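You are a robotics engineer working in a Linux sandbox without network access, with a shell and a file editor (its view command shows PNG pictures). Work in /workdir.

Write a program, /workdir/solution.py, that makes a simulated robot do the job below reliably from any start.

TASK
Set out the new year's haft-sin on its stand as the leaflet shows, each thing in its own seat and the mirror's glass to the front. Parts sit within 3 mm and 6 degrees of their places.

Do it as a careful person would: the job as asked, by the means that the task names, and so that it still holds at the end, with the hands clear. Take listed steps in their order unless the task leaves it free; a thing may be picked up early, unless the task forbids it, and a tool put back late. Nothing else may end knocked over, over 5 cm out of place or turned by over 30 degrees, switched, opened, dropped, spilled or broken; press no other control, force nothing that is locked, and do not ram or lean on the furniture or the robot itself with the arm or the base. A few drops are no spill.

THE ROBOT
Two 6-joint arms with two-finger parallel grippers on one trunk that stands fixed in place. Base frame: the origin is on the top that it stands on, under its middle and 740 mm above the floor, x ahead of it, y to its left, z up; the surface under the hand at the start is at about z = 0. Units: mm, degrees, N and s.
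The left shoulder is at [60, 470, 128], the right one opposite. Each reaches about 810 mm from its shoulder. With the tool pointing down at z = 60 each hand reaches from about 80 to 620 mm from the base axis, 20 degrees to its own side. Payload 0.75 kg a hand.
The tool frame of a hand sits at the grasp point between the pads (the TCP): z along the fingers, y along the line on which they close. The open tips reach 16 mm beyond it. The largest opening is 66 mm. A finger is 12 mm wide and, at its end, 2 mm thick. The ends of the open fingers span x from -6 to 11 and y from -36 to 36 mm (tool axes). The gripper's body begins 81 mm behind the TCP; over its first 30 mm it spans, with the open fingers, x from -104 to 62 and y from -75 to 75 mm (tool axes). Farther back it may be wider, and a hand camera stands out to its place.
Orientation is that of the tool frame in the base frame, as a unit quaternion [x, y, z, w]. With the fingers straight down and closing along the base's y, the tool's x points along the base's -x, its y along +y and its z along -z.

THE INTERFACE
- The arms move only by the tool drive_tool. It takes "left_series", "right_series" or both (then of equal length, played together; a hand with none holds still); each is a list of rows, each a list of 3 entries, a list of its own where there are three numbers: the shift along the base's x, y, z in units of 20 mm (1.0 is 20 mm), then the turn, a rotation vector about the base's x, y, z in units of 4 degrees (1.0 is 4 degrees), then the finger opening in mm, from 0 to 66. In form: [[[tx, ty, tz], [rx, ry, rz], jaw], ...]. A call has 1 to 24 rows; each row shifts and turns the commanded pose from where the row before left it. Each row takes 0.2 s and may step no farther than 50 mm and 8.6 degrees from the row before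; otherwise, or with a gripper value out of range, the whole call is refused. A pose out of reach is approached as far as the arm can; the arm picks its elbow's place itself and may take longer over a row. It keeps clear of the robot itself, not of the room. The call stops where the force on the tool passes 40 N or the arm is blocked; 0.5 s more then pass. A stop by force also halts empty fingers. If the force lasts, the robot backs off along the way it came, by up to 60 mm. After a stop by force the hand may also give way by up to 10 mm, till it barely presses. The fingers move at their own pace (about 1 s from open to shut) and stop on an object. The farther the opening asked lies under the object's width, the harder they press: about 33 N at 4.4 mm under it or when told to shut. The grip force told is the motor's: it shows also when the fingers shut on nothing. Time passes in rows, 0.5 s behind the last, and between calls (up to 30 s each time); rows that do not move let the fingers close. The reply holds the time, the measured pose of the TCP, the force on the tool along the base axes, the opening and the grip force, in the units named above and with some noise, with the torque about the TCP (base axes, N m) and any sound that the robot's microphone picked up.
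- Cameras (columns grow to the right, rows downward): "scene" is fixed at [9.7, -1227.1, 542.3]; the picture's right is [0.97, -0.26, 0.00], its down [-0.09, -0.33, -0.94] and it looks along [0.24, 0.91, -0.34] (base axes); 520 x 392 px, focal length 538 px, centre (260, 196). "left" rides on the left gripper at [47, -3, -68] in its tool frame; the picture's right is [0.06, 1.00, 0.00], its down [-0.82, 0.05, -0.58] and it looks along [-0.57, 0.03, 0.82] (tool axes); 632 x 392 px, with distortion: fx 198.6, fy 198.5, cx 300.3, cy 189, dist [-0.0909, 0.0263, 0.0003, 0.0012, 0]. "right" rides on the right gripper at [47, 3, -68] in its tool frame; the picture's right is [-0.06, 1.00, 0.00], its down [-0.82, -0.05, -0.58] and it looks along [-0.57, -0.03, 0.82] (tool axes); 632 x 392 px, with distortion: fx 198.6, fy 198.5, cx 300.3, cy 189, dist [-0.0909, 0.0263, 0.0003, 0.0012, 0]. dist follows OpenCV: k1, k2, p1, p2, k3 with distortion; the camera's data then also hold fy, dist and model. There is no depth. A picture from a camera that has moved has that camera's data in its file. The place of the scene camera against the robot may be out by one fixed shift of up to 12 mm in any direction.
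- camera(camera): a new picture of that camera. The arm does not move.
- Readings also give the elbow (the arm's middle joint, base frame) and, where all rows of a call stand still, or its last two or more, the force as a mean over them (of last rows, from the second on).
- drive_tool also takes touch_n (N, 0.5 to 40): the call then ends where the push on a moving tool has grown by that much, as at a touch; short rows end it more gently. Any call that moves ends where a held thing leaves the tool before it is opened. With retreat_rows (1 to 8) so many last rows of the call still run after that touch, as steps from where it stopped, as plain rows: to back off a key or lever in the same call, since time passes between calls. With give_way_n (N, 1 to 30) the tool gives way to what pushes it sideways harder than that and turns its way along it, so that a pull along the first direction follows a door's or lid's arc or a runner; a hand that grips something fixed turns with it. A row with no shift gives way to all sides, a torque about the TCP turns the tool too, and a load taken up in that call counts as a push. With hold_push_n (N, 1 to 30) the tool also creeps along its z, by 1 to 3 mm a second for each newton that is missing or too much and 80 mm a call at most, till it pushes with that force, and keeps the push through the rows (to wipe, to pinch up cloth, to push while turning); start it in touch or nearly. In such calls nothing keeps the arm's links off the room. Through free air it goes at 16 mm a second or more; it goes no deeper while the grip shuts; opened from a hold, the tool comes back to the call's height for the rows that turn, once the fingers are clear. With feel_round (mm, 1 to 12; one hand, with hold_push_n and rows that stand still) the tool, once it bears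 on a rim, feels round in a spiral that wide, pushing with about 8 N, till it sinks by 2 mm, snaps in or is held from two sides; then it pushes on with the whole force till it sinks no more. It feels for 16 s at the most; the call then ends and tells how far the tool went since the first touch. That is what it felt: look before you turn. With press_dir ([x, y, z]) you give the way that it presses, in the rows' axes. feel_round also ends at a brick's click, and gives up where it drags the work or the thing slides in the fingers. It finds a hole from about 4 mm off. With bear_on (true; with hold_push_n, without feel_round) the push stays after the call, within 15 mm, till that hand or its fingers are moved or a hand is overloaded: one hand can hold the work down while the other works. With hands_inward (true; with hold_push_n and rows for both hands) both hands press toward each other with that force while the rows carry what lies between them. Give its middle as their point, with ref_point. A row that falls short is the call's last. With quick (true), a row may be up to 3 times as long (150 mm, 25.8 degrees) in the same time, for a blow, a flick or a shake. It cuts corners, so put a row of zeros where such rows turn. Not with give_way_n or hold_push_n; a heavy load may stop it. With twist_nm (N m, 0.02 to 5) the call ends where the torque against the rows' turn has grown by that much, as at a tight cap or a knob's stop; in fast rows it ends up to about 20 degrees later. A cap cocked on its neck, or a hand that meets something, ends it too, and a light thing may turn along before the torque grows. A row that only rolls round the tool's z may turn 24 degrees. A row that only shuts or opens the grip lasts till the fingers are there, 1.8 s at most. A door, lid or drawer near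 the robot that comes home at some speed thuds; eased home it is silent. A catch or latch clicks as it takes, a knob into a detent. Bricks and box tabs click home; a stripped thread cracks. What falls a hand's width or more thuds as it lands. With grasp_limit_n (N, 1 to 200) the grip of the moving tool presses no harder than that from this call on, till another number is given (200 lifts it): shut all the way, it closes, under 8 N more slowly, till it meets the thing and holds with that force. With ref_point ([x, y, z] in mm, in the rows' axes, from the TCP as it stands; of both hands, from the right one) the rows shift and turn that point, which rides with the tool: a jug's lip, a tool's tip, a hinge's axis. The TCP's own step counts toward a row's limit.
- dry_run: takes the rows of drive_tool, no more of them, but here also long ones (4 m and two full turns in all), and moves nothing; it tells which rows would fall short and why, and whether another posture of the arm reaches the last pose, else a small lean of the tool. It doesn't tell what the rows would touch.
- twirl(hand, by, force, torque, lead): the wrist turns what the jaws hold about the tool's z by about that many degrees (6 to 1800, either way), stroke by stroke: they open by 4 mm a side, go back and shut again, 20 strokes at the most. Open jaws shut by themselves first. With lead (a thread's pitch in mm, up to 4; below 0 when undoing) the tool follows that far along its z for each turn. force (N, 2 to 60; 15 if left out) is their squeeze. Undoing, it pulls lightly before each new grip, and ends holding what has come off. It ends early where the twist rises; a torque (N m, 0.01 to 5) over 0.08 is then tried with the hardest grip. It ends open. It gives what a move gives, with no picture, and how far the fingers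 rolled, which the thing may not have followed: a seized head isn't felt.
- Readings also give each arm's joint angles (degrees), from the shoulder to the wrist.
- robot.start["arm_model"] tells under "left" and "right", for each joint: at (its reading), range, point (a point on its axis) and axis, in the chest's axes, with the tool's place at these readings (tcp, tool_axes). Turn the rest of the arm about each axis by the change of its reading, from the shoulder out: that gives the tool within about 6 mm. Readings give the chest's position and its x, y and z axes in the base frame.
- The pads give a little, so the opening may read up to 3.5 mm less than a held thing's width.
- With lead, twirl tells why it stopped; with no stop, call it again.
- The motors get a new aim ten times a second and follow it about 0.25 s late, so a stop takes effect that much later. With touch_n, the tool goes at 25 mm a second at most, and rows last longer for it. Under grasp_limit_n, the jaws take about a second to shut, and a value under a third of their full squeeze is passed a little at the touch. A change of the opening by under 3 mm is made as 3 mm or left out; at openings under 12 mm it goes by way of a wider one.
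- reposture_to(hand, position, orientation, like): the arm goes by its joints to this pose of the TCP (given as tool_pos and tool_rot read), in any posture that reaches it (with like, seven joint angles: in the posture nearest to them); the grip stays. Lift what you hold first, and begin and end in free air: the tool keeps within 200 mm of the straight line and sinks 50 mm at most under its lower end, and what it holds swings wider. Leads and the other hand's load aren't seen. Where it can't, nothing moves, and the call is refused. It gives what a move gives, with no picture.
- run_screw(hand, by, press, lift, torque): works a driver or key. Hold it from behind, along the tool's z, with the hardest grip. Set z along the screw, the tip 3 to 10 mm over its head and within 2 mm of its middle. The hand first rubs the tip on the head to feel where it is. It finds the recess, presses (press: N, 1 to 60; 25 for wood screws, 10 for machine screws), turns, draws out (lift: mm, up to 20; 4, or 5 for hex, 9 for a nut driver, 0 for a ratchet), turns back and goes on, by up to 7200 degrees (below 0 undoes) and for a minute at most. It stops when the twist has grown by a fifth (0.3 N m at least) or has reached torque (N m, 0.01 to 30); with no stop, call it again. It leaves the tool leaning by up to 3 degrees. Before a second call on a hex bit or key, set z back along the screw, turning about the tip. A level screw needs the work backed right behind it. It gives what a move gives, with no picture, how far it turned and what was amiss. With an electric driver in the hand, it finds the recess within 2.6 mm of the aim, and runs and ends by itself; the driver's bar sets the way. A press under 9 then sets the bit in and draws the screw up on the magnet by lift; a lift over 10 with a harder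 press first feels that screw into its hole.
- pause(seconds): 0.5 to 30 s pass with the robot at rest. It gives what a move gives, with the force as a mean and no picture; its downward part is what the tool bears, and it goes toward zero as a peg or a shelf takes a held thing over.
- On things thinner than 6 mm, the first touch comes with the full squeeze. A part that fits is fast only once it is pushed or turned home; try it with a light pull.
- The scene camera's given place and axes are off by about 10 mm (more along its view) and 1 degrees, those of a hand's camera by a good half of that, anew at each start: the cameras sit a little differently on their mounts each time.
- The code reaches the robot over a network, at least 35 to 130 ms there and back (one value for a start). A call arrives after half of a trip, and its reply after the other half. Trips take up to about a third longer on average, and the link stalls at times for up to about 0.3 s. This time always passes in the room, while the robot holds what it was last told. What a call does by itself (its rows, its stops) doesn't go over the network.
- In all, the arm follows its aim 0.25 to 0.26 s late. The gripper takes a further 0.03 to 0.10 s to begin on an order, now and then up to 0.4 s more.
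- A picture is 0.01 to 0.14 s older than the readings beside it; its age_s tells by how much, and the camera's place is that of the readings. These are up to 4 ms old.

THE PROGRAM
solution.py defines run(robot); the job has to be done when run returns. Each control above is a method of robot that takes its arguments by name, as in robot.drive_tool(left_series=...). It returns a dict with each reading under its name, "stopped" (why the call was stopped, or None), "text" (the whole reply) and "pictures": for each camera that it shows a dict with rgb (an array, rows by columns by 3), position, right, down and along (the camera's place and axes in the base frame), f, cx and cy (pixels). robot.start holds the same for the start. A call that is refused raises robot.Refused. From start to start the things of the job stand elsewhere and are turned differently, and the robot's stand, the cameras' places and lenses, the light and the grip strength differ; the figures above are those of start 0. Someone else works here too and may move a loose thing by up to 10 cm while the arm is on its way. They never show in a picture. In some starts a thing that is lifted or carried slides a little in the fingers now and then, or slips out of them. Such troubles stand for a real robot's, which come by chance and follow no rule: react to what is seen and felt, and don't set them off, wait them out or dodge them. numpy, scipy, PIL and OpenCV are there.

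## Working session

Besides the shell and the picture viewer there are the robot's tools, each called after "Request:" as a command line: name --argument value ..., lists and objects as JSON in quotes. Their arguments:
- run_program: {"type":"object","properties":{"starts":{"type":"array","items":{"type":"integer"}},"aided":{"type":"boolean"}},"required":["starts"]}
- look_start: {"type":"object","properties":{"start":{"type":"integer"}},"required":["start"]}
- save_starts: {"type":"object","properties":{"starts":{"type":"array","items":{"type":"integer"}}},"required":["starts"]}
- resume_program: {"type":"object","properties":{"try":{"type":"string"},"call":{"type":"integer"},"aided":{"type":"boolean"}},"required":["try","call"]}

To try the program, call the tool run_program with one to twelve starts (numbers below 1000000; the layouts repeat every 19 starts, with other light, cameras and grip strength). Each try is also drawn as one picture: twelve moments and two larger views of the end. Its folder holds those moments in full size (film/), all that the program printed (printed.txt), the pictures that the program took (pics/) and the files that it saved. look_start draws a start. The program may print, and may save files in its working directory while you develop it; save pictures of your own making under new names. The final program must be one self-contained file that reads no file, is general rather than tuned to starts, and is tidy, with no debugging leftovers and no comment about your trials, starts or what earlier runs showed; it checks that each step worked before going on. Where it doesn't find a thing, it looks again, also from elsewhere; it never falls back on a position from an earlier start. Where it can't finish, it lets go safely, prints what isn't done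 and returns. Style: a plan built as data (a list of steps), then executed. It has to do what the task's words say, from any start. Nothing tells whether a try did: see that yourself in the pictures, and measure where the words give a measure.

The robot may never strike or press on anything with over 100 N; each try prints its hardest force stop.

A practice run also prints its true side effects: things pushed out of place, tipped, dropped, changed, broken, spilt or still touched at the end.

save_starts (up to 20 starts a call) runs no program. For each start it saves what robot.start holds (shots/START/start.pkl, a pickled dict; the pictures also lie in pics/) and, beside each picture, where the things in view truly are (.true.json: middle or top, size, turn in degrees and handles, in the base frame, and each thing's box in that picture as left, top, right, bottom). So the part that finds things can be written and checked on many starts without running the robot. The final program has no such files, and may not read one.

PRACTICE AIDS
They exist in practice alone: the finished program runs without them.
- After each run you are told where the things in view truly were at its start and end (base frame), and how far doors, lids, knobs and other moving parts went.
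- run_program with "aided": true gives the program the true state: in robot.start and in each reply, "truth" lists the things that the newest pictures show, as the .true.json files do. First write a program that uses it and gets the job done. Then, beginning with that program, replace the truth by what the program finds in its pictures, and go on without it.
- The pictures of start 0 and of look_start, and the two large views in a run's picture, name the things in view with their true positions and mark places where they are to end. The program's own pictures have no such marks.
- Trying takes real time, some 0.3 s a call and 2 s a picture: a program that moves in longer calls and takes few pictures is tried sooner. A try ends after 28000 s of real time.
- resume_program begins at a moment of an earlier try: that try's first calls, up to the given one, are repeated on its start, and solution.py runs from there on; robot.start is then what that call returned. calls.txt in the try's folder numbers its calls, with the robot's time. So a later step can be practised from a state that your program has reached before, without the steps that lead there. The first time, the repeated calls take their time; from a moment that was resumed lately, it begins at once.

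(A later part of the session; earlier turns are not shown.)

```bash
            self.recover()
        return False

    def behind_stand(self, step):
        """Whether the candles and the mirror, once set out, would bar the way to a step's thing."""
        places = [carry(inverse(self.stand), t.place) for t in self.things if t.kind is step.kind]
        return step.kind not in (STICK, *HELD_UP) and any(x > 108 and abs(y) < 190 for x, y, _ in places)

    def review(self):
        """Looks at all that is set out once more, and strikes off what doesn't sit."""
        note('STEP','review') #D
        views = [self.look_by_stand(arm) for arm in self.visit(carry(self.stand, Z * 40), (220, 260), 2)]
        for name, thing in list(self.done.items()):
            seat, pose = self.seat(STEPS[name]), thing.pose
            if not self.sits(views, thing, seat):
                thing.pose = pose
                if not self.check([], thing, seat):
                    note('STRUCK',name) #D
                    del self.done[name]

    def work(self):
        self.survey()
        for step in filter(self.behind_stand, PLAN):
            self.perform(step, direct=False)
        for last_round in (False, True):
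            for step in PLAN:
                if any(arm.load for arm in self.arms):
                    raise Trouble("a hand can't be freed")
                if step.name not in self.done and (step.base is None or step.base in self.done):
                    self.perform(step)
            if not last_round:
                self.review()

    def finish(self):
        """Lets go of what is still held, as low as can be, and takes the hands away."""
        for arm in self.arms:
            with suppress(Trouble):
                if arm.load:
                    with suppress(Trouble):
                        arm.send([shifted(arm.command, -Z * arm.load.place[2])], touch_n=6)
                    self.let_go(arm)
        for arm in self.arms * 2:
            with suppress(Trouble):
                self.park(arm)


def run(robot):
    job = Job(robot)
    try:
        job.work()
    except Trouble as trouble:
        print(f"Giving up: {trouble}")
    job.finish()
    left = [step.name for step in PLAN if step.name not in job.done]
    print("Not done: " + ", ".join(left) if left else "The haft-sin is set out.")
E
python - <<'E'
import sys; sys.path.insert(0,'/workdir/dev')
from ed import sub
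sub('src/a_geom.py','import itertools\n','import itertools\nfrom contextlib import suppress\n')
sub('src/d_arm.py','''    """A move or a step didn't go as it should."""
''','''    """A move or a step didn't go as it should."""


class NoWay(Trouble):
    """A move wasn't begun, for want of room."""
''')
sub('src/f_plan.py','raise Trouble(f"the {arm.side} arm has no clear way")','raise NoWay(f"the {arm.side} arm has no clear way")')
sub('src/b_shape.py','SEAT_RADIUS, STICK_Y, CUP_Y = 16.4, 122.1, 142.0','SEAT_RADIUS, SEAT_DEPTH, STICK_Y, CUP_Y = 16.4, 8.5, 122.1, 142.0')
sub('dev/rec.py',"flaws=a.flaws,grip","flaws=a.flaws,correction=a.correction,adrift=a.adrift,sag=a.sag,grip")
sub('dev/rec.py',"dict(stand=J.stand,","dict(stand=J.stand,holders=J.holders,homes=[t.home for t in J.things],")
E
cat dev/fake.py
```

```text
"""kinematic dry run of the planner over the layouts"""
import sys,time,json,glob; sys.path.insert(0,'/workdir/dev')
import lib
from lib import *
KEY={'red egg':'red wooden','blue egg':'blue wooden','candle':'red candle'}
def layout(n):
    T={}
    for f in glob.glob(f'/workdir/shots/{n}/pics/*.true.json'):
        for t in json.load(open(f))['things']: T[(t['name'],*t['centre'][:2])]=t
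    T=list(T.values())
    try: T=json.load(open('/workdir/dev/layouts.json'))[str(n)]
    except Exception: pass
    things=[Thing(k,frame((*t['centre'][:2],max(t['foot_top_z'][0],0)))) for t in T for k in KINDS if KEY.get(k.name,k.name) in t['name'] and 'holder' not in t['name']]
    y0=[t.place[1]+285 for t in things if t.kind is MIRROR][0]
    return things,level_pose(336,y0,0)
class Fake:
    def __init__(s,n):
        s.start=pickle.load(open(f'/workdir/shots/{n}/start.pkl','rb')); s.rows=0
    def pause(s,**k): return s.start
    def camera(s,camera): return s.start
def send(self,commands,jaw=None,still=2,**o):
    self.jaw=self.jaw if jaw is None else min(jaw,OPEN); self.opening=self.jaw if self.jaw else (self.load.kind.width if self.load else W[0])
    self.robot.rows+=len(commands)+still+3
def steer(self,path,still=2,free=True):
    path=np.atleast_2d(path); self.joints=path[-1]; send(self,path)
W=[0]
Arm.send=send; Arm.steer=steer; Arm.look=lambda s: type('V',(),dict(tool=s.tool))()
def watch(s,v,t,*a,**k): W[0]=t.kind.width; return True
def watch_load(s,arm,v,*a): arm.load.pose=arm.tool@arm.grip; return True
Job.watch=watch; Job.watch_load=watch_load; Job.drift=lambda s,v:np.eye(4); Job.check=lambda *a:True; Job.unhidden=lambda *a:None; Job.press_home=lambda s,arm,w,seat,st,here:(arm.lower(arm.grip[:3,3],here[2,3]+st.drop),True)[1]
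lib.measure=lambda looks,kind,guess,*a,**k:Fit(guess,None,100,1.)
lib.truth=lambda *a:''
log=[]
lib.note=lambda *a:log.append(a)
for n in map(int,sys.argv[2:]):
    t0=time.time(); R=Fake(n); J=Job(R); J.things,J.stand=layout(n); J.surveyed=True; out=[]
    for arm in J.arms: arm.joints=arm.joints_for(J.aside(arm))
    for st in PLAN:
        log.clear()
        if not [t for t in J.things if t.kind is st.kind and t not in J.done.values()] or (st.base and st.base not in J.done): out.append('-'); continue
        err=''
        try: J.perform(st)
        except Trouble as e:
            err=' !!'+str(e); t=min([t for t in J.things if t.kind is st.kind and t not in J.done.values()],key=lambda t:length(t.place-J.seat(st)[:3,3])); t.pose=J.seat(st); J.done[st.name]=t
            for arm in J.arms: arm.load=None; arm.joints=arm.joints_for(J.aside(arm))
        ch=[l for l in log if l[0]=='choose']; sp=min([l[2] for l in log if l[0]=='  route']+[9])
        out.append(st.name[:7]+':'+'>'.join('%s%.0f/%.0f'%(l[2][0],l[3],l[8]) for l in ch)+(' sp%.0f'%sp if sp<-.5 else '')+err)
        if sys.argv[1] in st.name:
            for l in log: print(*[("%.2f"%x if isinstance(x,(float,np.floating)) else x) for x in l])
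    print(n,'y0',J.stand[1,3],'%.0fs cpu, %d s sim |'%(time.time()-t0,R.rows*.2),'  '.join(out),flush=True)
```

```bash
cd /workdir && ls && wc -l src/*.py && ls dev && cat dev/build.py
```

```text
dev
old
pics
runs
shots
solution.py
src
start0
tab.py
tab.txt
v
  137 src/a_geom.py
  188 src/b_shape.py
  256 src/c_view.py
  187 src/d_arm.py
  162 src/e_see.py
  184 src/f_plan.py
  169 src/g_work.py
  279 src/h_hand.py
  213 src/i_job.py
 1775 total
__pycache__
ba.py
build.py
cal_004_start0.pkl
cal_004_start1.pkl
cal_004_start4.pkl
cal_004_start9.pkl
cal_007_start5.pkl
cal_007_start8.pkl
cal_007_start9.pkl
calib_off.py
cam.py
chk.py
cmdq.py
colst.py
cq.py
drv.py
ed.py
fake.py
fing.py
fing2.py
fing3.py
fr.py
jfit.py
kfit.py
kin.py
ledge.py
lib.py
mem.py
mnt.py
moved.py
noise.py
osc2.py
plan_off.py
plot.py
prof.py
pv.py
rec.py
rect.py
replay.py
resume.py
side.py
sq.sh
standfit.py
steps.py
trk.py
vw.py
x_fine.py
x_osc.py
x_survey.py
x_try.py
import glob,sys,re
src=''.join(open(f).read() for f in sorted(glob.glob('/workdir/src/[a-z]_*.py')))
if sys.argv[1]=='final':
    src=''.join(l for l in src.splitlines(True) if not l.rstrip().endswith('#D'))
else:
    src+='\n\n'+open('/workdir/dev/rec.py').read()+open('/workdir/dev/resume.py').read()
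    if sys.argv[1]!='dev': src+='\n\n'+open(sys.argv[1]).read()
    src+='\n\nrun=recorded(run)\n'
open('/workdir/solution.py','w').write(src); compile(src,'solution.py','exec'); print(len(src.splitlines()),'lines')
```

```bash
cd /workdir && cat src/a_geom.py src/b_shape.py
```

```text
"""Sets out the haft-sin on its stand, step by step as the leaflet shows.

Each arm first calibrates itself and its camera on the stand and on its own
fingers.  Things are found by their colours, measured by fitting their outlines
to the hand cameras' pictures, and looked at again before they are gripped,
in the hand, and in their seats.  Units: mm, degrees, N.
"""
import copy
import itertools
from contextlib import suppress
from dataclasses import dataclass, field, replace
from functools import lru_cache

import cv2
import numpy as np
from scipy.optimize import least_squares
from scipy.spatial.transform import Rotation

# ------------------------------------------------------------------ geometry

X, Y, Z = np.eye(3)
ORIGIN = np.zeros(3)


def turn(axis, degrees):
    """Rotation matrices about an axis, one for each angle given."""
    x, y, z = axis
    cross = np.array([[0, -z, y], [z, 0, -x], [-y, x, 0]])
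    angle = np.radians(degrees)[..., None, None]
    return np.eye(3) + np.sin(angle) * cross + (1 - np.cos(angle)) * (cross @ cross)


def from_rotvec(vector):
    return Rotation.from_rotvec(vector, degrees=True).as_matrix()


def to_rotvec(matrix):
    return Rotation.from_matrix(matrix).as_rotvec(degrees=True)


def frame(position=(0, 0, 0), rotation=np.eye(3)):
    """4 x 4 poses from positions and rotation matrices."""
    batch = np.broadcast_shapes(np.shape(position)[:-1], np.shape(rotation)[:-2])
    pose = np.zeros(batch + (4, 4))
    pose[..., :3, :3], pose[..., :3, 3], pose[..., 3, 3] = rotation, position, 1
    return pose


inverse = np.linalg.inv
length = np.linalg.norm


def carry(pose, points):
    """Points given in a pose's own axes, in the axes that the pose is given in."""
    points = np.asarray(points, float)
    if points.ndim == 1:
        return pose[..., :3, :3] @ points + pose[..., :3, 3]
    return points @ np.swapaxes(pose[..., :3, :3], -1, -2) + pose[..., None, :3, 3]


def shifted(pose, shift):
    return frame(shift) @ pose


def nudged(pose, step, pivot=ORIGIN):
    """The pose shifted by step[:3] and turned by step[3:] about a point of its own."""
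    rotation = from_rotvec(step[..., 3:]) @ pose[..., :3, :3]
    return frame(carry(pose, pivot) + step[..., :3] - rotation @ pivot, rotation)


def offset(pose, origin, pivot=ORIGIN):
    """The step that nudges origin to pose."""
    turned = pose[..., :3, :3] @ np.swapaxes(origin[..., :3, :3], -1, -2)
    return np.concatenate([carry(pose, pivot) - carry(origin, pivot), to_rotvec(turned)], -1)


def angle_between(a, b):
    return np.degrees(np.arccos(np.clip(a @ b / length(a) / length(b), -1, 1)))


def righting(axis, to=Z):
    """The least rotation that lays one unit vector along another."""
    normal = np.cross(axis, to)
    if length(normal) < 1e-9:
        return np.eye(3) if axis @ to > 0 else turn(X, 180)
    return turn(normal / length(normal), angle_between(axis, to))


def pointing(heading, lean):
    """Tool rotation: fingers down, leaning by `lean` toward the compass `heading`."""
    return turn(Z, heading) @ turn(Y, 180 - np.asarray(lean, float))


# ---------------------------------------------------------------- kinematics

UPPER_ARM = np.array([59.55, 0, 300])
FOREARM, HAND = 300.0, 199.7
JOINT_LOW = np.array([-165, -80, 32, -100, 18, -165])
JOINT_HIGH = np.array([165, 65, 172, 100, 121, 165])


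class Linkage:
    """An arm's nominal geometry; `sense` is the way its waist and rolls count."""

    def __init__(self, shoulder, sense):
        self.shoulder, self.sense = np.array(shoulder, float), sense

    def forward(self, joints):
        waist, lift, elbow, roll, pitch, twist = np.moveaxis(joints, -1, 0)
        upper = turn(Z, self.sense * waist) @ turn(Y, lift)
        fore = upper @ turn(Y, elbow)
        hand = fore @ turn(Z, self.sense * roll) @ turn(Y, pitch) @ turn(Z, self.sense * twist)
        tip = self.shoulder + upper @ UPPER_ARM + fore[..., 2] * FOREARM + hand[..., 2] * HAND
        return frame(tip, hand)

    def elbow(self, joints):
        return self.shoulder + turn(Z, self.sense * joints[..., 0]) @ turn(Y, joints[..., 1]) @ UPPER_ARM

    def solve(self, pose):
        """Joint angles for tool poses; the elbow comes out straight beyond reach."""
        wrist = pose[..., :3, 3] - pose[..., :3, 2] * HAND - self.shoulder
        upper = length(UPPER_ARM)
        kink = np.degrees(np.arctan2(UPPER_ARM[0], UPPER_ARM[2]))
        span = length(wrist, axis=-1).clip(10, upper + FOREARM - 1e-6)
        heading = np.degrees(np.arctan2(wrist[..., 1], wrist[..., 0]))
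        slope = np.arctan2(length(wrist[..., :2], axis=-1), wrist[..., 2])
        at_shoulder = np.arccos((upper ** 2 + span ** 2 - FOREARM ** 2) / (2 * upper * span))
        at_elbow = np.arccos((upper ** 2 + FOREARM ** 2 - span ** 2) / (2 * upper * FOREARM))
        lift, elbow = np.degrees(slope - at_shoulder) - kink, 180 - np.degrees(at_elbow) + kink
        hand = np.swapaxes(turn(Z, heading) @ turn(Y, lift + elbow), -1, -2) @ pose[..., :3, :3]
        roll = np.degrees(np.arctan2(hand[..., 1, 2], hand[..., 0, 2]))
        pitch = np.degrees(np.arccos(hand[..., 2, 2].clip(-1, 1)))
        twist = np.degrees(np.arctan2(hand[..., 2, 1], -hand[..., 2, 0]))
        return np.stack([self.sense * heading, lift, elbow,
                         self.sense * roll, pitch, self.sense * twist], -1)


# -------------------------------------------------------------------- shapes

@dataclass(eq=False)
class Piece:
    """A convex part of a thing, or a flat patch (decal) on such a part."""
    points: np.ndarray
    colour: str
    decals: list = field(default_factory=list)
    dark: bool = False      # it looks darker than whatever lies round it
    crisp: bool = True      # its border with the thing's other pieces shows
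    floor: float = -np.inf  # its outline is only true above this height

    def faces(self, eye):
        a, b, c = self.points[np.arange(3) * len(self.points) // 3]
        return np.cross(b - a, c - a) @ (eye - a) > 0


def sunk(shape, depth):
    """A shape whose lowest part is hidden in a seat."""
    return [replace(piece, floor=max(piece.floor, depth), decals=sunk(piece.decals, depth)) for piece in shape]


def ring(radius, z, x=0.0, y=0.0, count=40):
    angles = np.arange(count) * 2 * np.pi / count
    return np.c_[x + radius * np.cos(angles), y + radius * np.sin(angles), np.full(count, z)]


def lathed(colour, *profile, at=(0, 0), decals=(), **looks):
    """A piece turned about an upright axis through (radius, height) points."""
    return Piece(np.vstack([ring(*point, *at) for point in profile]), colour, list(decals), **looks)


def polygon(*corners):
    """Points along a polygon's sides, close enough together to be cut off behind a camera."""
    corners = np.array(corners, float)
    return np.vstack([np.linspace(a, b, int(length(b - a) / 10) + 1, endpoint=False)
                      for a, b in zip(corners, np.roll(corners, -1, 0))])


def rectangle(x0, x1, y0, y1, z):
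    return polygon((x0, y0, z), (x1, y0, z), (x1, y1, z), (x0, y1, z))


def block(colour, x0, x1, y0, y1, z0, z1, decals=(), **looks):
    top = rectangle(x0, x1, y0, y1, z1)
    return Piece(np.vstack([rectangle(x0, x1, y0, y1, z0), top]), colour,
                 [Piece(top, colour), *decals], **looks)


def finger_shape(jaw, sections):
    """Both fingers from (z, x from, x to, inner y, outer y) cuts, y beyond the opening."""
    points = np.array([(x, jaw / 2 + y, z) for z, x0, x1, y0, y1 in sections
                       for x in (x0, x1) for y in (y0, y1)])
    return [Piece(points * [1, side, 1], "finger", dark=True, floor=sections[-1][0] + 2)
            for side in (1, -1)]


def arch(x, *corners):
    """The corners of a pointed arch that faces the front, from its (y, z) corners on one side."""
    return np.array([(x, -y, z) for y, z in corners] + [(x, y, z) for y, z in corners[-2::-1]])


def mirror_shape():
    rim = [(49.3, 19), (49.3, 100.5), (35.3, 128), (0, 149.8)]
    glass = arch(-5.8, (41.3, 26), (41.3, 96.7), (29.5, 120), (0, 138.7))
    return [Piece(np.vstack([arch(x, *rim) for x in (-5.8, 5.8)]), "gold",
                  [Piece(glass, "any", floor=30)], floor=24)]


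def stand_shape():
    def hole(outline):
        return Piece(outline, "wood", dark=True)

    board = [hole(ring(SEAT_RADIUS, BOARD_TOP, x, y)) for x, ys in BOWL_ROWS for y in ys]
    step = [hole(ring(SEAT_RADIUS, STEP_TOP, BACK_ROW, side * STICK_Y)) for side in (1, -1)]
    slot = hole(rectangle(BACK_ROW - 4.1, BACK_ROW + 4.1, -25.3, 25.3, STEP_TOP))
    cups = [lathed("gold", (8, 25), (20.2, 38), (20.2, 39.7), at=(0, side * CUP_Y), floor=36)
            for side in (1, -1)]
    return [block("wood", -108, 108, -168, 168, TRAY_TOP, BOARD_TOP, board, dark=True, floor=10),
            block("wood", 44.1, 108, -168, 168, BOARD_TOP, STEP_TOP, step + [slot], dark=True), *cups]


FINGERTIP = [(14.7, -1.0, 8.8, 0, 1.7), (-20, -13.9, 15.6, 3.6, 17.5)]
FINGER_PARTS = [[FINGERTIP[0], (-36, -19.8, 19, 5.2, 25)],
                [(-32, -19, 19, 4.8, 25), (-45, -24, 26, 5, 45), (-75, -34, 26, 6, 50)]]

# The stand, in its own axes: origin on the table under its middle, x to its back.
TRAY_TOP, BOARD_TOP, STEP_TOP = 6.0, 23.7, 41.5
FRONT_ROW, MIDDLE_ROW, BACK_ROW = -73.9, -3.9, 76.1
BOWL_ROWS = [(FRONT_ROW, (-114, -38, 38, 114)), (MIDDLE_ROW, (-76, 0, 76))]
SEAT_RADIUS, SEAT_DEPTH, STICK_Y, CUP_Y = 16.4, 8.5, 122.1, 142.0
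STAND = stand_shape()


@dataclass(eq=False)
class Kind:
    """A kind of thing, in its own axes: origin under its foot, z up."""
    name: str
    shape: list
    signs: list          # (colour, points) to know it by; "not red" is for points round it
    radius: float
    height: float
    hold: float          # the height at which it is gripped
    width: float         # how wide it is there
    squeeze: float       # the force that it is gripped with
    count: int = 1
    round: bool = True


def spots(*rings):
    return np.vstack([ring(radius, z, count=12 if radius > 5 else 3) for radius, z in rings])


def bowl(name, glaze, filling, height=34, *heap):
    rim = [Piece(ring(28.1, 34.2), glaze), Piece(ring(24.9, 34.2), filling, dark=filling in ("wine", "grass"))]
    shape = [lathed("any", (18, 5), (24.6, 13), (28.1, 21), (28.1, 34.2), decals=rim), *heap]
    signs = [(filling, spots((5, 34), (18, 34))), (glaze, spots((26.5, 34))),
             ("not " + filling, spots((40, 34)))]
    return Kind(name, shape, signs, 28.3, height, hold=27, width=56.2, squeeze=28)


def egg(name, paint):
    heights, radii = [0, 4, 10, 17, 25, 33, 40, 45, 48], [7, 12, 16.8, 18.9, 18.7, 16.2, 13, 8.4, 2]
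    cuts = [0, 14.8, 17.8, 22.7, 27.1, 34.3, 36.5, 48]
    shape = [lathed(colour, *[(np.interp(z, heights, radii), z)
                              for z in [low, high] + [z for z in heights if low < z < high]])
             for colour, low, high in zip([paint, "gold"] * 4, cuts, cuts[1:])]
    signs = [(paint, spots((2, 42), (9, 41))), ("not " + paint, spots((26, 28)))]
    return Kind(name, shape, signs, 19, 48, hold=20, width=37.8, squeeze=22)


APPLE = Kind("apple", [lathed("red", (9, 0), (17.6, 8), (20.9, 19), (19, 32.5)),
                       lathed("red", (19, 32.5), (10, 38))],
             [("red", spots((4, 30), (12, 28), (18, 24))), ("not red", spots((28, 22)))],
             21.3, 42, hold=27, width=41, squeeze=18)
GARLIC = Kind("garlic", [lathed("lilac", (10, 0), (16.3, 6), (19.7, 14.4), (17.7, 22), (7, 29)),
                         lathed("lilac", (7, 29), (3.9, 40), crisp=False)],
              [("lilac", spots((4, 24), (10, 20), (16, 16))), ("not lilac", spots((27, 16)))],
              20.5, 40, hold=21.5, width=39, squeeze=18)
STICK = Kind("candlestick",
             [lathed("gold", (15.8, 0), (15.8, 8), crisp=False, decals=[Piece(ring(15.8, 8), "gold")]),
              lathed("gold", (7, 14), (8.1, 22), (6.2, 32), crisp=False),
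              lathed("gold", (6.2, 32), (9.2, 41), (6, 46), crisp=False),
              lathed("gold", (17, 48.5), (17, 50.5)),
              lathed("gold", (10.6, 50.5), (10.6, 66.5), crisp=False,
                     decals=[Piece(ring(10.6, 66.5), "gold"), Piece(ring(6.9, 64.5), "any", dark=True)])],
             [("gold", spots((2, 25), (13, 50))), ("gold", spots((11, 4))), ("gold", spots((9, 65))),
              ("not gold", spots((25, 56)))],
             17, 67, hold=59, width=21.2, squeeze=25, count=2)
CANDLE = Kind("candle", [lathed("red", (5.9, 0), (6.2, 77.5), (2.4, 85.3))],
              [("red", spots((2, 55), (2, 75))), ("red", spots((2, 28), (2, 40))),
               ("not red", spots((16, 75)))],
              6.5, 90, hold=66, width=12.4, squeeze=18, count=2)
MIRROR = Kind("mirror", mirror_shape(),
              [("gold", arch(0, (31, 124), (15, 135), (0, 144))),
               ("gold", [(0, 45, z) for z in range(40, 110, 15)]),
               ("gold", [(0, -45, z) for z in range(40, 110, 15)])],
              50, 150, hold=140, width=11.6, squeeze=33, round=False)
COIN_BOWL = bowl("coin bowl", "blue", "gold", 37)
SUMAC_BOWL = bowl("sumac bowl", "white", "wine", 41)
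PURPLE_BOWL = bowl("purple bowl", "purple", "purple")
YELLOW_BOWL = bowl("yellow bowl", "gold", "gold")
PUDDING_BOWL = bowl("pudding bowl", "pink", "brown")
OLEASTER_BOWL = bowl("oleaster bowl", "green", "brown", 42)
SPROUT_BOWL = bowl("sprout bowl", "teal", "grass", 62,
                   lathed("pink", (22.5, 42), (22.5, 45.4), decals=[Piece(ring(22.5, 45.4), "grass", dark=True)]),
                   lathed("grass", (21, 45.4), (23, 60), floor=np.inf))
RED_EGG, BLUE_EGG = egg("red egg", "red"), egg("blue egg", "blue")
KINDS = [STICK, CANDLE, MIRROR, OLEASTER_BOWL, SPROUT_BOWL, PUDDING_BOWL, BLUE_EGG, RED_EGG,
         PURPLE_BOWL, COIN_BOWL, YELLOW_BOWL, SUMAC_BOWL, GARLIC, APPLE]


@dataclass(eq=False)
class Thing:
    """A thing in the room, and where it was last seen."""
    kind: Kind
    pose: np.ndarray
    home: np.ndarray = None  # its pose when it last stood beside the stand

    @property
    def place(self):
        return self.pose[:3, 3]

    @property
    def middle(self):
        return carry(self.pose, Z * self.kind.height / 2)
```

```bash
cd /workdir && cat src/c_view.py src/d_arm.py
```

```text
# ------------------------------------------------------------------ pictures

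# Hue, saturation and value, with the table as white.
COLOURS = {
    "red": ((-10, 9), (0.42, 1), (0.45, 2)),
    "gold": ((35, 52), (0.33, 1), (0.45, 2)),
    "green": ((110, 150), (0.16, 1), (0.5, 2)),
    "grass": ((72, 150), (0.28, 1), (0, 0.62)),
    "teal": ((175, 198), (0.2, 1), (0.45, 2)),
    "blue": ((212, 234), (0.2, 1), (0.4, 2)),
    "purple": ((254, 282), (0.22, 1), (0, 2)),
    "lilac": ((240, 310), (0.035, 0.16), (0.55, 2)),
    "pink": ((305, 352), (0.09, 0.3), (0.8, 2)),
    "wine": ((330, 351), (0.2, 0.7), (0, 0.75)),
    "brown": ((5, 26), (0.22, 0.7), (0, 0.85)),
    "wood": ((10, 27), (0.16, 0.8), (0, 1.0)),
    "white": ((0, 360), (0, 0.13), (0.8, 2)),
}
TONES = np.float32([[0.35, 1.2, 0.4], [0.45, -1.2, 0.4], [0.2, 0, -0.8]])  # brightness and two tints


def within(values, low, high):
    """1 between two bounds, fading to 0 a third beyond either."""
    return np.minimum(3 * values / max(low, 1e-6) - 2, 4 - 3 * values / high).clip(0, 1)


class View:
    """A hand camera's picture, undistorted, and the pose it was taken from."""

    BORDER = np.array([24, 16])

    def __init__(self, picture, joints, jaw):
        self.joints, self.jaw = joints, jaw
        self.pose = self.tool = None
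        self.focal = np.array([picture["f"], picture.get("fy", picture["f"])])
        centre = np.array([picture["cx"], picture["cy"]])
        self.centre = centre + self.BORDER
        raw = np.asarray(picture["rgb"], np.float32) / 255
        self.size = np.array(raw.shape[1::-1]) + 2 * self.BORDER
        lens = [np.c_[np.r_[np.diag(self.focal), [[0, 0]]], np.r_[c, 1]] for c in (centre, self.centre)]
        maps = cv2.initUndistortRectifyMap(lens[0], np.array(picture.get("dist", [0.] * 5), float),
                                           None, lens[1], tuple(self.size.tolist()), cv2.CV_32FC1)
        self.inside = cv2.remap(np.ones(raw.shape[:2], np.uint8), *maps, cv2.INTER_NEAREST)
        rgb = cv2.remap(raw, *maps, cv2.INTER_CUBIC, borderMode=cv2.BORDER_REPLICATE)
        rgb = cv2.GaussianBlur(rgb / self.white(raw), (0, 0), 0.6).clip(0.01, None)
        self.tones = rgb @ TONES
        self.hsv = cv2.cvtColor(rgb, cv2.COLOR_RGB2HSV).astype(np.float16)

    @staticmethod
    def white(raw):
        """The colour of the pale table and tray in this picture."""
        pixels = cv2.blur(raw, (5, 5))[::4, ::4].reshape(-1, 3)
        top, bottom = pixels.max(1), pixels.min(1)
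        pale = (bottom > 0.68 * top) & (top > 0.55 * np.percentile(top, 95))
        if pale.sum() < 50:
            return np.float32([0.8, 0.8, 0.8])
        unclipped = pale & (top < 0.97)
        tinted = pixels[unclipped if unclipped.sum() > 50 else pale]
        tint = np.median(tinted / tinted.mean(1, keepdims=True), 0)
        return (tint * np.median(pixels[pale].mean(1))).astype(np.float32)

    def like(self, colour, pixels):
        """How much each of these pixels looks like a named colour, from 0 to 1."""
        hue, saturation, value = np.moveaxis(lookup(self.hsv, pixels).astype(np.float32), -1, 0)
        (first, last), saturations, values = COLOURS[colour]
        off_hue = abs((hue - (first + last) / 2 + 180) % 360 - 180) - (last - first) / 2
        return (1 - off_hue / 8).clip(0, 1) * within(saturation, *saturations) * within(value, *values)

    def agreement(self, pixels, pieces):
        """From 0.4 to 1: whether each pixel has the colour of its piece."""
        colours, found = np.array([piece.colour for piece in pieces]), np.full(pixels.shape[:-1], 0.5)
        for colour in COLOURS.keys() & set(colours):
            found[..., colours == colour] = self.like(colour, pixels[..., colours == colour, :])
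        return 0.4 + 0.6 * found

    def pixels(self, local):
        """Pixels of points given in the camera's own axes."""
        return local[..., :2] / np.maximum(local[..., 2:], 1e-3) * self.focal + self.centre

    def project(self, points):
        return self.pixels(carry(inverse(self.pose), points))

    def on_level(self, pixels, height):
        """Where the rays through these pixels meet a level plane."""
        flat = (np.asarray(pixels, float) - self.centre) / self.focal
        rays = np.concatenate([flat, np.ones(flat.shape[:-1] + (1,))], -1) @ self.pose[:3, :3].T
        eye = self.pose[:3, 3]
        return eye + rays * (height - eye[2]) / np.minimum(rays[..., 2:], -1e-3)

    def hulls(self, shape, pose):
        """(piece, its hull in pixels, the hull's corners on the thing), back to front."""
        local = inverse(self.pose) @ pose
        eye = inverse(local)[:3, 3]
        for solid in sorted(shape, key=lambda s: -abs(s.points[:, 2].mean() - eye[2])):
            for piece in [solid] + [d for d in solid.decals if d.faces(eye)]:
                seen = carry(local, piece.points)
                ahead = seen[:, 2] > 3
                if ahead.sum() >= 3:
                    pixels = self.pixels(seen[ahead])
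                    order = cv2.convexHull(pixels.astype(np.float32), returnPoints=False)[:, 0]
                    yield piece, pixels[order], piece.points[ahead][order]

    def paint(self, hulls):
        """A picture of which hull lies on top at each pixel, counted from 1."""
        labels = np.zeros(self.size[::-1], np.uint8)
        for number, (_, pixels, _) in enumerate(hulls, 1):
            cv2.fillConvexPoly(labels, np.rint(pixels * 16).astype(np.int32), number % 256 or 1, shift=4)
        return labels

    def unhidden(self, bodies=()):
        """The pixels that neither the fingers nor these (shape, pose) bodies cover."""
        bodies = list(bodies) + [(finger_shape(self.jaw, part), self.tool) for part in FINGER_PARTS]
        covered = self.paint(h for shape, pose in bodies for h in self.hulls(shape, pose))
        free = (self.inside > 0) & (covered == 0)
        return cv2.erode(free.astype(np.uint8), np.ones((7, 7), np.uint8), borderValue=0)

    def outline(self, shape, pose, free, spacing=3.0):
        """Visible edge points on the thing, their outward normals and their pieces."""
        hulls = list(self.hulls(shape, pose))
        labels, local = self.paint(hulls), inverse(self.pose) @ pose
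        found = [(np.zeros((0, 3)), np.zeros((0, 2)), np.zeros(0, object))]
        for number, (piece, pixels, corners) in enumerate(hulls, 1):
            sides = np.roll(pixels, -1, 0) - pixels
            spans = length(sides, axis=1) + 1e-9
            along = np.arange(0, spans.sum(), spacing)
            side = np.searchsorted(np.cumsum(spans), along, side="right")
            part = (along - (np.cumsum(spans) - spans)[side]) / spans[side]
            after = (side + 1) % len(pixels)
            depth = carry(local, corners)[:, 2]
            weight = part / depth[after] / (part / depth[after] + (1 - part) / depth[side])
            points = corners[side] + (corners[after] - corners[side]) * weight[:, None]
            normals = sides[side, ::-1] * [1, -1] / spans[side, None]
            at = pixels[side] + sides[side] * part[:, None]
            inner = lookup(labels, at - 1.2 * normals).astype(int)
            outer = lookup(labels, at + 1.7 * normals)
            own = (inner >= number) & (inner <= number + len(piece.decals))
            keep = own & (outer < number) & (lookup(free, at) > 0) & (points[:, 2] > piece.floor)
            if not piece.crisp:
                keep &= outer == 0
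            found.append((points[keep], normals[keep], np.full(keep.sum(), piece, object)))
        return [np.concatenate(column) for column in zip(*found)]

    @lru_cache(maxsize=6)
    def slopes(self, blur):
        """The brightness's two slopes, and the products of the slopes of all three tones."""
        soft = cv2.GaussianBlur(self.tones, (0, 0), blur)
        across, down = (cv2.Sobel(soft, cv2.CV_32F, *way, scale=blur / 3) for way in ((1, 0), (0, 1)))
        products = [(a * b) @ np.ones(3, np.float32) for a, b in ((across, across), (across, down), (down, down))]
        return [across[..., 0].copy(), down[..., 0].copy(), *products]

    def contrast(self, pixels, normals, dark, blur):
        """How clearly an edge runs through each pixel, square to its normal, from 0 to 1."""
        at, (u, v) = pixels.astype(np.float32), normals.T.astype(np.float32)
        x, y, xx, xy, yy = (cv2.remap(image, at, None, cv2.INTER_LINEAR) for image in self.slopes(blur))
        square = (u * u * xx + 2 * u * v * xy + v * v * yy).clip(0)
        strength = np.where(dark, u * x + v * y, np.sqrt(square)) - np.sqrt((xx + yy - square).clip(0))
        return strength.clip(0) / (abs(strength) + 0.1)

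    def edges(self, pixels, normals, dark, reach):
        """Distance along each normal to the likeliest edge, and that edge's strength."""
        steps = np.arange(-reach - 1.5, reach + 1.51, 0.5)
        at = (pixels[:, None] + normals[:, None] * steps[:, None]).astype(np.float32)
        tones = cv2.remap(self.tones, at, None, cv2.INTER_LINEAR, borderMode=cv2.BORDER_REPLICATE)
        slope, steps = tones[:, 4:] - tones[:, :-4], steps[2:-2]
        slope = np.where(dark[:, None], slope[..., 0], length(slope, axis=2))
        middle = slope[:, 1:-1]
        peak = (middle >= slope[:, :-2]) & (middle > slope[:, 2:]) & (middle > 0.02)
        merit = peak * np.sqrt(middle.clip(0, 0.4)) * np.exp(-(steps[1:-1] / reach) ** 2)
        rows, best = np.arange(len(pixels)), merit.argmax(1) + 1
        before, top, after = (slope[rows, best + k] for k in (-1, 0, 1))
        finer = (0.25 * (before - after) / np.minimum(before - 2 * top + after, -1e-9)).clip(-0.5, 0.5)
        return steps[best] + finer, top * (merit.max(1) > 0)


def lookup(image, pixels):
    """The image's values at the nearest pixels; zero beyond its border."""
    column, row = np.moveaxis(np.rint(pixels).astype(int), -1, 0)
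    inside = (column >= 0) & (column < image.shape[1]) & (row >= 0) & (row < image.shape[0])
    values = image[row * inside, column * inside]
    values[~inside] = 0
    return values


@dataclass
class Fit:
    """A pose fitted to edges, what they tell of it, and how many agree in place and in colour."""
    pose: np.ndarray
    information: np.ndarray
    hits: int = 0
    share: float = 0.0
    merit: float = 0.0


def surest(fit, freer):
    """A fit, unless one that was left more freedom is clearly better."""
    return freer if freer.merit > 1.12 * fit.merit + 3 else fit


def ranked(looks, shape, guess, poses, blur):
    """Poses near a guess, sorted by how well their outlines lie on the pictures' edges."""
    scores = -1e-6 * length(offset(poses, guess), axis=1)
    for view, free in looks:
        points, normals, pieces = view.outline(shape, guess, free, spacing=2 + 2 * blur)
        if len(points):
            pixels = view.pixels(carry(inverse(view.pose) @ poses, points))
            dark = np.array([piece.dark for piece in pieces])
            scores += (view.contrast(pixels, normals, dark, blur) * lookup(free, pixels)
                       * view.agreement(pixels - 1.5 * normals, pieces)).sum(1)
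    return poses[np.argsort(-scores)]


def lattice(spans, spacings):
    """Every step, in three shifts and three turns, on a grid within the spans."""
    counts = np.ceil(np.array(spans) / spacings - 0.25).astype(int)
    return np.array(list(itertools.product(*[range(-n, n + 1) for n in counts]))) * spacings


def fit_edges(looks, shape, guess, spread, reaches, anchor=None, pivot=ORIGIN):
    """Moves a shape till its outline lies on the edges in (view, free mask) looks.

    `spread` tells how far, in three shifts and three turns about the pivot, the
    pose may stray from `anchor` (the guess, if none is given).
    """
    pose, prior = guess, np.diag(1 / np.square(np.array(spread, float)))
    anchor = guess if anchor is None else anchor
    for reach in reaches:
        marks = []
        for view, free in looks:
            points, normals, pieces = view.outline(shape, pose, free)
            if len(points):
                pixels = view.project(carry(pose, points))
                dark = np.array([piece.dark for piece in pieces])
                distance, strength = view.edges(pixels, normals, dark, reach)
                edge = (pixels * normals).sum(1) + distance
                coloured = view.agreement(pixels + normals * (distance[:, None] - 1.5), pieces)
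                marks.append((view, points, normals, edge, np.minimum(strength / 0.12, 1), coloured))
        if not marks:
            return Fit(guess, np.zeros((6, 6)))
        for _ in range(3):
            information, pull = np.zeros((6, 6)), prior @ offset(anchor, pose, pivot)
            hits = total = merit = 0
            for view, points, normals, edge, weight, coloured in marks:
                world = carry(pose, points)
                local = carry(inverse(view.pose), world)
                across = normals * view.focal / local[:, 2:]
                slope = np.c_[across, -(across * local[:, :2]).sum(1) / local[:, 2]] @ view.pose[:3, :3].T
                jacobian = np.c_[slope, np.radians(np.cross(world - carry(pose, pivot), slope))]
                error = edge - (view.pixels(local) * normals).sum(1)
                trust = weight / (1 + (error / (0.3 * reach)) ** 2) ** 2
                information += jacobian.T @ (jacobian * trust[:, None])
                pull += jacobian.T @ (trust * error)
                hits, total = hits + int(((abs(error) < 0.9) & (weight > 0)).sum()), total + len(error)
                merit += coloured @ (np.sqrt(weight) * np.exp(-error ** 2))
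            pose = nudged(pose, np.linalg.solve(information + prior, pull), pivot)
    return Fit(pose, information, hits, hits / total, merit)


# ---------------------------------------------------------------------- arms

class Trouble(Exception):
    """A move or a step didn't go as it should."""


class NoWay(Trouble):
    """A move wasn't begun, for want of room."""


# How far an arm may be out: joint zeros, place of its base, shift and turn of its camera.
FLAW_SPREAD = np.array([2, 1, 1, 4, 4, 5, 10, 10, 4, 6, 6, 6, 0.6, 0.6, 0.6])
LEARNING = np.array([0.25, 0.4, 0.45, 0.25, 0.3, 0.25])  # how much of a joint's miss is put down to sag
OPEN = 66.0


def trailing(joints):
    """By how many degrees gravity pulls each joint off its aim, and friction holds it back."""
    _, lift, elbow, roll, pitch, _ = np.radians(joints).T
    hand = np.sin(lift + elbow) * np.cos(pitch) + np.cos(lift + elbow) * np.sin(pitch) * np.cos(roll)
    weight = 0.2 * np.cos(lift) + np.sin(lift) + 0.75 * np.sin(lift + elbow) + 0.13 * hand
    gravity = np.outer(weight, [0, 0.9, 0, 0, 0, 0]) + np.outer(hand, [0, 0, 0.1, 0, 0.58, 0]) + [0, 0, 0.5, 0, 0, 0]
    return gravity, np.outer(abs(weight), [0, 0.48, 0, 0, 0, 0]) + [0.28, 0.08, 0.42, 0.1, 0.08, 0.25]


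def camera_pose(picture):
    axes = np.array([picture[axis] for axis in ("right", "down", "along")]).T
    return frame(picture["position"], Rotation.from_matrix(axes).as_matrix())


class Arm:
    """An arm and its camera; it drives to true poses despite friction and false readings."""

    def __init__(self, robot, side):
        self.robot, self.side = robot, side
        model = robot.start["arm_model"][side]
        self.linkage = Linkage(np.add(robot.start["chest position"], model["point"][1]),
                               np.sign(model["axis"][0][2]))
        self.flaws, self.sag = np.zeros(len(FLAW_SPREAD)), np.zeros(6)
        self.correction = np.eye(4)              # of the tool's pose, by the latest sight of the stand
        self.jaw, self.load = OPEN, None
        self.grip = self.first_grip = np.eye(4)  # the load's pose in the tool, now and as it was taken
        self.read(robot.pause(seconds=1))
        self.command, self.adrift = self.linkage.forward(self.joints), True  # adrift: it is only a guess
        self.mount = inverse(self.command) @ camera_pose(self.picture())

    def read(self, reply):
        """Takes up a reply; the tool's place refines the joints' rounded angles."""
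        joints = np.delete(reply[self.side + "_joint angles"], 2)
        tips = self.linkage.forward(joints + np.eye(7, 6) * 0.01)[:, :3, 3]
        slope = (tips[:6] - tips[6]).T / 0.01
        miss = reply[self.side + "_tool_pos"] - tips[6]
        self.joints = joints + slope.T @ np.linalg.solve(slope @ slope.T + np.eye(3), miss)
        self.opening = reply[self.side + "_opening"]
        if self.load:
            self.load.pose = self.tool @ self.grip

    def tool_at(self, joints, flaws=None):
        flaws = self.flaws if flaws is None else flaws
        return self.correction @ shifted(self.linkage.forward(joints + flaws[:6]), flaws[6:9])

    def eye(self, flaws=None):
        """The camera's true pose in the tool's axes."""
        return nudged(self.mount, (self.flaws if flaws is None else flaws)[9:])

    def joints_for(self, poses):
        return self.linkage.solve(shifted(inverse(self.correction) @ poses, -self.flaws[6:9])) - self.flaws[:6]

    @property
    def tool(self):
        return self.tool_at(self.joints)

    def picture(self):
        return self.robot.camera(camera=self.side)["pictures"][self.side]

    def look(self):
        view = View(self.picture(), self.joints, self.opening)
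        dump(self) #D
        return self.locate(view)

    def locate(self, view):
        view.tool = self.tool_at(view.joints)
        view.pose = view.tool @ self.eye()
        return view

    def call(self, control, **arguments):
        """Calls a control that moves this arm; a stop or a refusal is a Trouble."""
        try:
            reply = control(**arguments)
            self.read(reply)
            complaint = reply["stopped"]
        except self.robot.Refused as refusal:
            complaint = f"refused: {refusal}"
        if complaint:
            self.command, self.adrift = self.linkage.forward(self.joints), True
            raise Trouble(f"{self.side} arm: {complaint}")

    def reposture(self, pose):
        """Goes to a pose by the joints, after which the commanded pose is known exactly."""
        self.call(self.robot.reposture_to, hand=self.side, position=list(pose[:3, 3]),
                  orientation=list(Rotation.from_matrix(pose[:3, :3]).as_quat()))
        self.command, self.adrift = pose, False

    def send(self, commands, jaw=None, still=2, **options):
        """Plays commanded poses, one to a row, and then rests for some rows."""
        self.jaw = self.jaw if jaw is None else float(np.clip(jaw, 0, OPEN))
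        rows = []
        for pose in commands:
            step, self.command = offset(pose, self.command), pose
            count = int(max(length(step[:3]) / 45, length(step[3:]) / 8)) + 1
            rows += [[list(step[:3] / 20 / count), list(step[3:] / 4 / count), self.jaw]] * count
        rows += [[[0, 0, 0], [0, 0, 0], self.jaw]] * still
        for first in range(0, len(rows), 24):
            self.call(self.robot.drive_tool, **{self.side + "_series": rows[first:first + 24]}, **options)

    def steer(self, path, still=2, free=True):
        """Drives through joint angles, leading each joint by its sag and friction.

        After a move through free air, what is left of the miss corrects the sag.
        """
        path = np.atleast_2d(path)
        steps = np.diff(np.vstack([self.joints, path]), axis=0)
        way = np.sign(steps) * (abs(steps) > 0.01)
        gravity, friction = trailing(path)
        self.send(self.linkage.forward(path + self.sag - gravity + friction * way), still=still)
        if free and not self.adrift:
            self.sag += LEARNING * (path[-1] - self.joints).clip(-1, 1) * abs(way[-1])

    def glide(self, goal, pace=9, free=True):
        """Drives straight to a pose, by about `pace` mm to a row."""
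        step = offset(goal, self.tool)
        rows = int(length(step * np.repeat([1, 4], 3)) / pace) + 2
        self.steer(self.joints_for(nudged(self.tool, np.outer(np.arange(1, rows + 1) / rows, step))), free=free)

    def set_jaw(self, jaw, **options):
        self.send([], jaw, still=3, **options)

    def feel_round(self):
        """Feels in a spiral for the seat on whose rim the load bears, and presses it in."""
        self.send([], still=3, hold_push_n=4, feel_round=4.5, press_dir=[0, 0, -1])
        note('  felt',Rec.last['text'].split('\n')[-1]) #D
        gravity, _ = trailing(self.joints[None])
        self.command, self.adrift = self.linkage.forward(self.joints + self.sag - gravity[0]), True

    def at_height(self, joints, point, height):
        """These joint angles with the shoulder turned to bring a point of the tool to a height."""
        joints = np.array(joints)
        for _ in range(3):
            here = carry(self.tool_at(joints), point)
            lever = length(here[:2] - self.linkage.shoulder[:2])
            joints[1] += np.degrees((here[2] - height) / lever)
        return joints

    def landing(self, joints, point, height):
        return carry(self.tool_at(self.at_height(joints, point, height)), point)[:2]

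    def line_up(self, pose, point, rise, tolerance):
        """Hovers so that the shoulder alone can then lower a point of the tool to its place.

        Friction makes the big joints coarse, so the last trimming is left to the wrist.
        """
        goal = carry(pose, point)
        hover = self.at_height(self.joints_for(pose), point, goal[2] + rise)
        for attempt in range(7):
            landing = self.landing(self.joints, point, goal[2])
            miss, wanted = goal[:2] - landing, self.joints.copy()
            astray = abs(hover - self.joints) > [0.3, np.inf, 0.6, 1.5, 1.5, 0.7]
            too_high = carry(self.tool, point)[2] - goal[2] - rise
            note('  line',miss,'dz',too_high,'dq',hover-self.joints) #D
            if astray.any():
                wanted = np.where(astray | (abs(hover - self.joints) > 0.15), hover, wanted)
            elif length(miss) > tolerance + 0.05 * attempt:
                slope = np.array([self.landing(self.joints + step, point, goal[2]) - landing
                                  for step in np.eye(6)[3:5]]).T
                wanted[3:5] += slope.T @ np.linalg.solve(slope @ slope.T + 0.1 * np.eye(2), miss)
            elif abs(too_high) < 0.4 * rise:
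                return
            level = self.at_height(wanted, point, goal[2] + rise)
            wanted[1] = level[1] if abs(level[1] - self.joints[1]) > 0.03 * rise else self.joints[1]
            self.steer(np.linspace(self.joints, wanted, int(abs(wanted - self.joints).max() / 1.2) + 2)[1:])

    def lower(self, point, height):
        """Lowers a point of the tool by the shoulder alone; returns the height that it gets to."""
        rows = int(abs(carry(self.tool, point)[2] - height) / 3) + 2
        self.steer(np.linspace(self.joints, self.at_height(self.joints, point, height), rows + 1)[1:], free=False)
        return carry(self.tool, point)[2]
```

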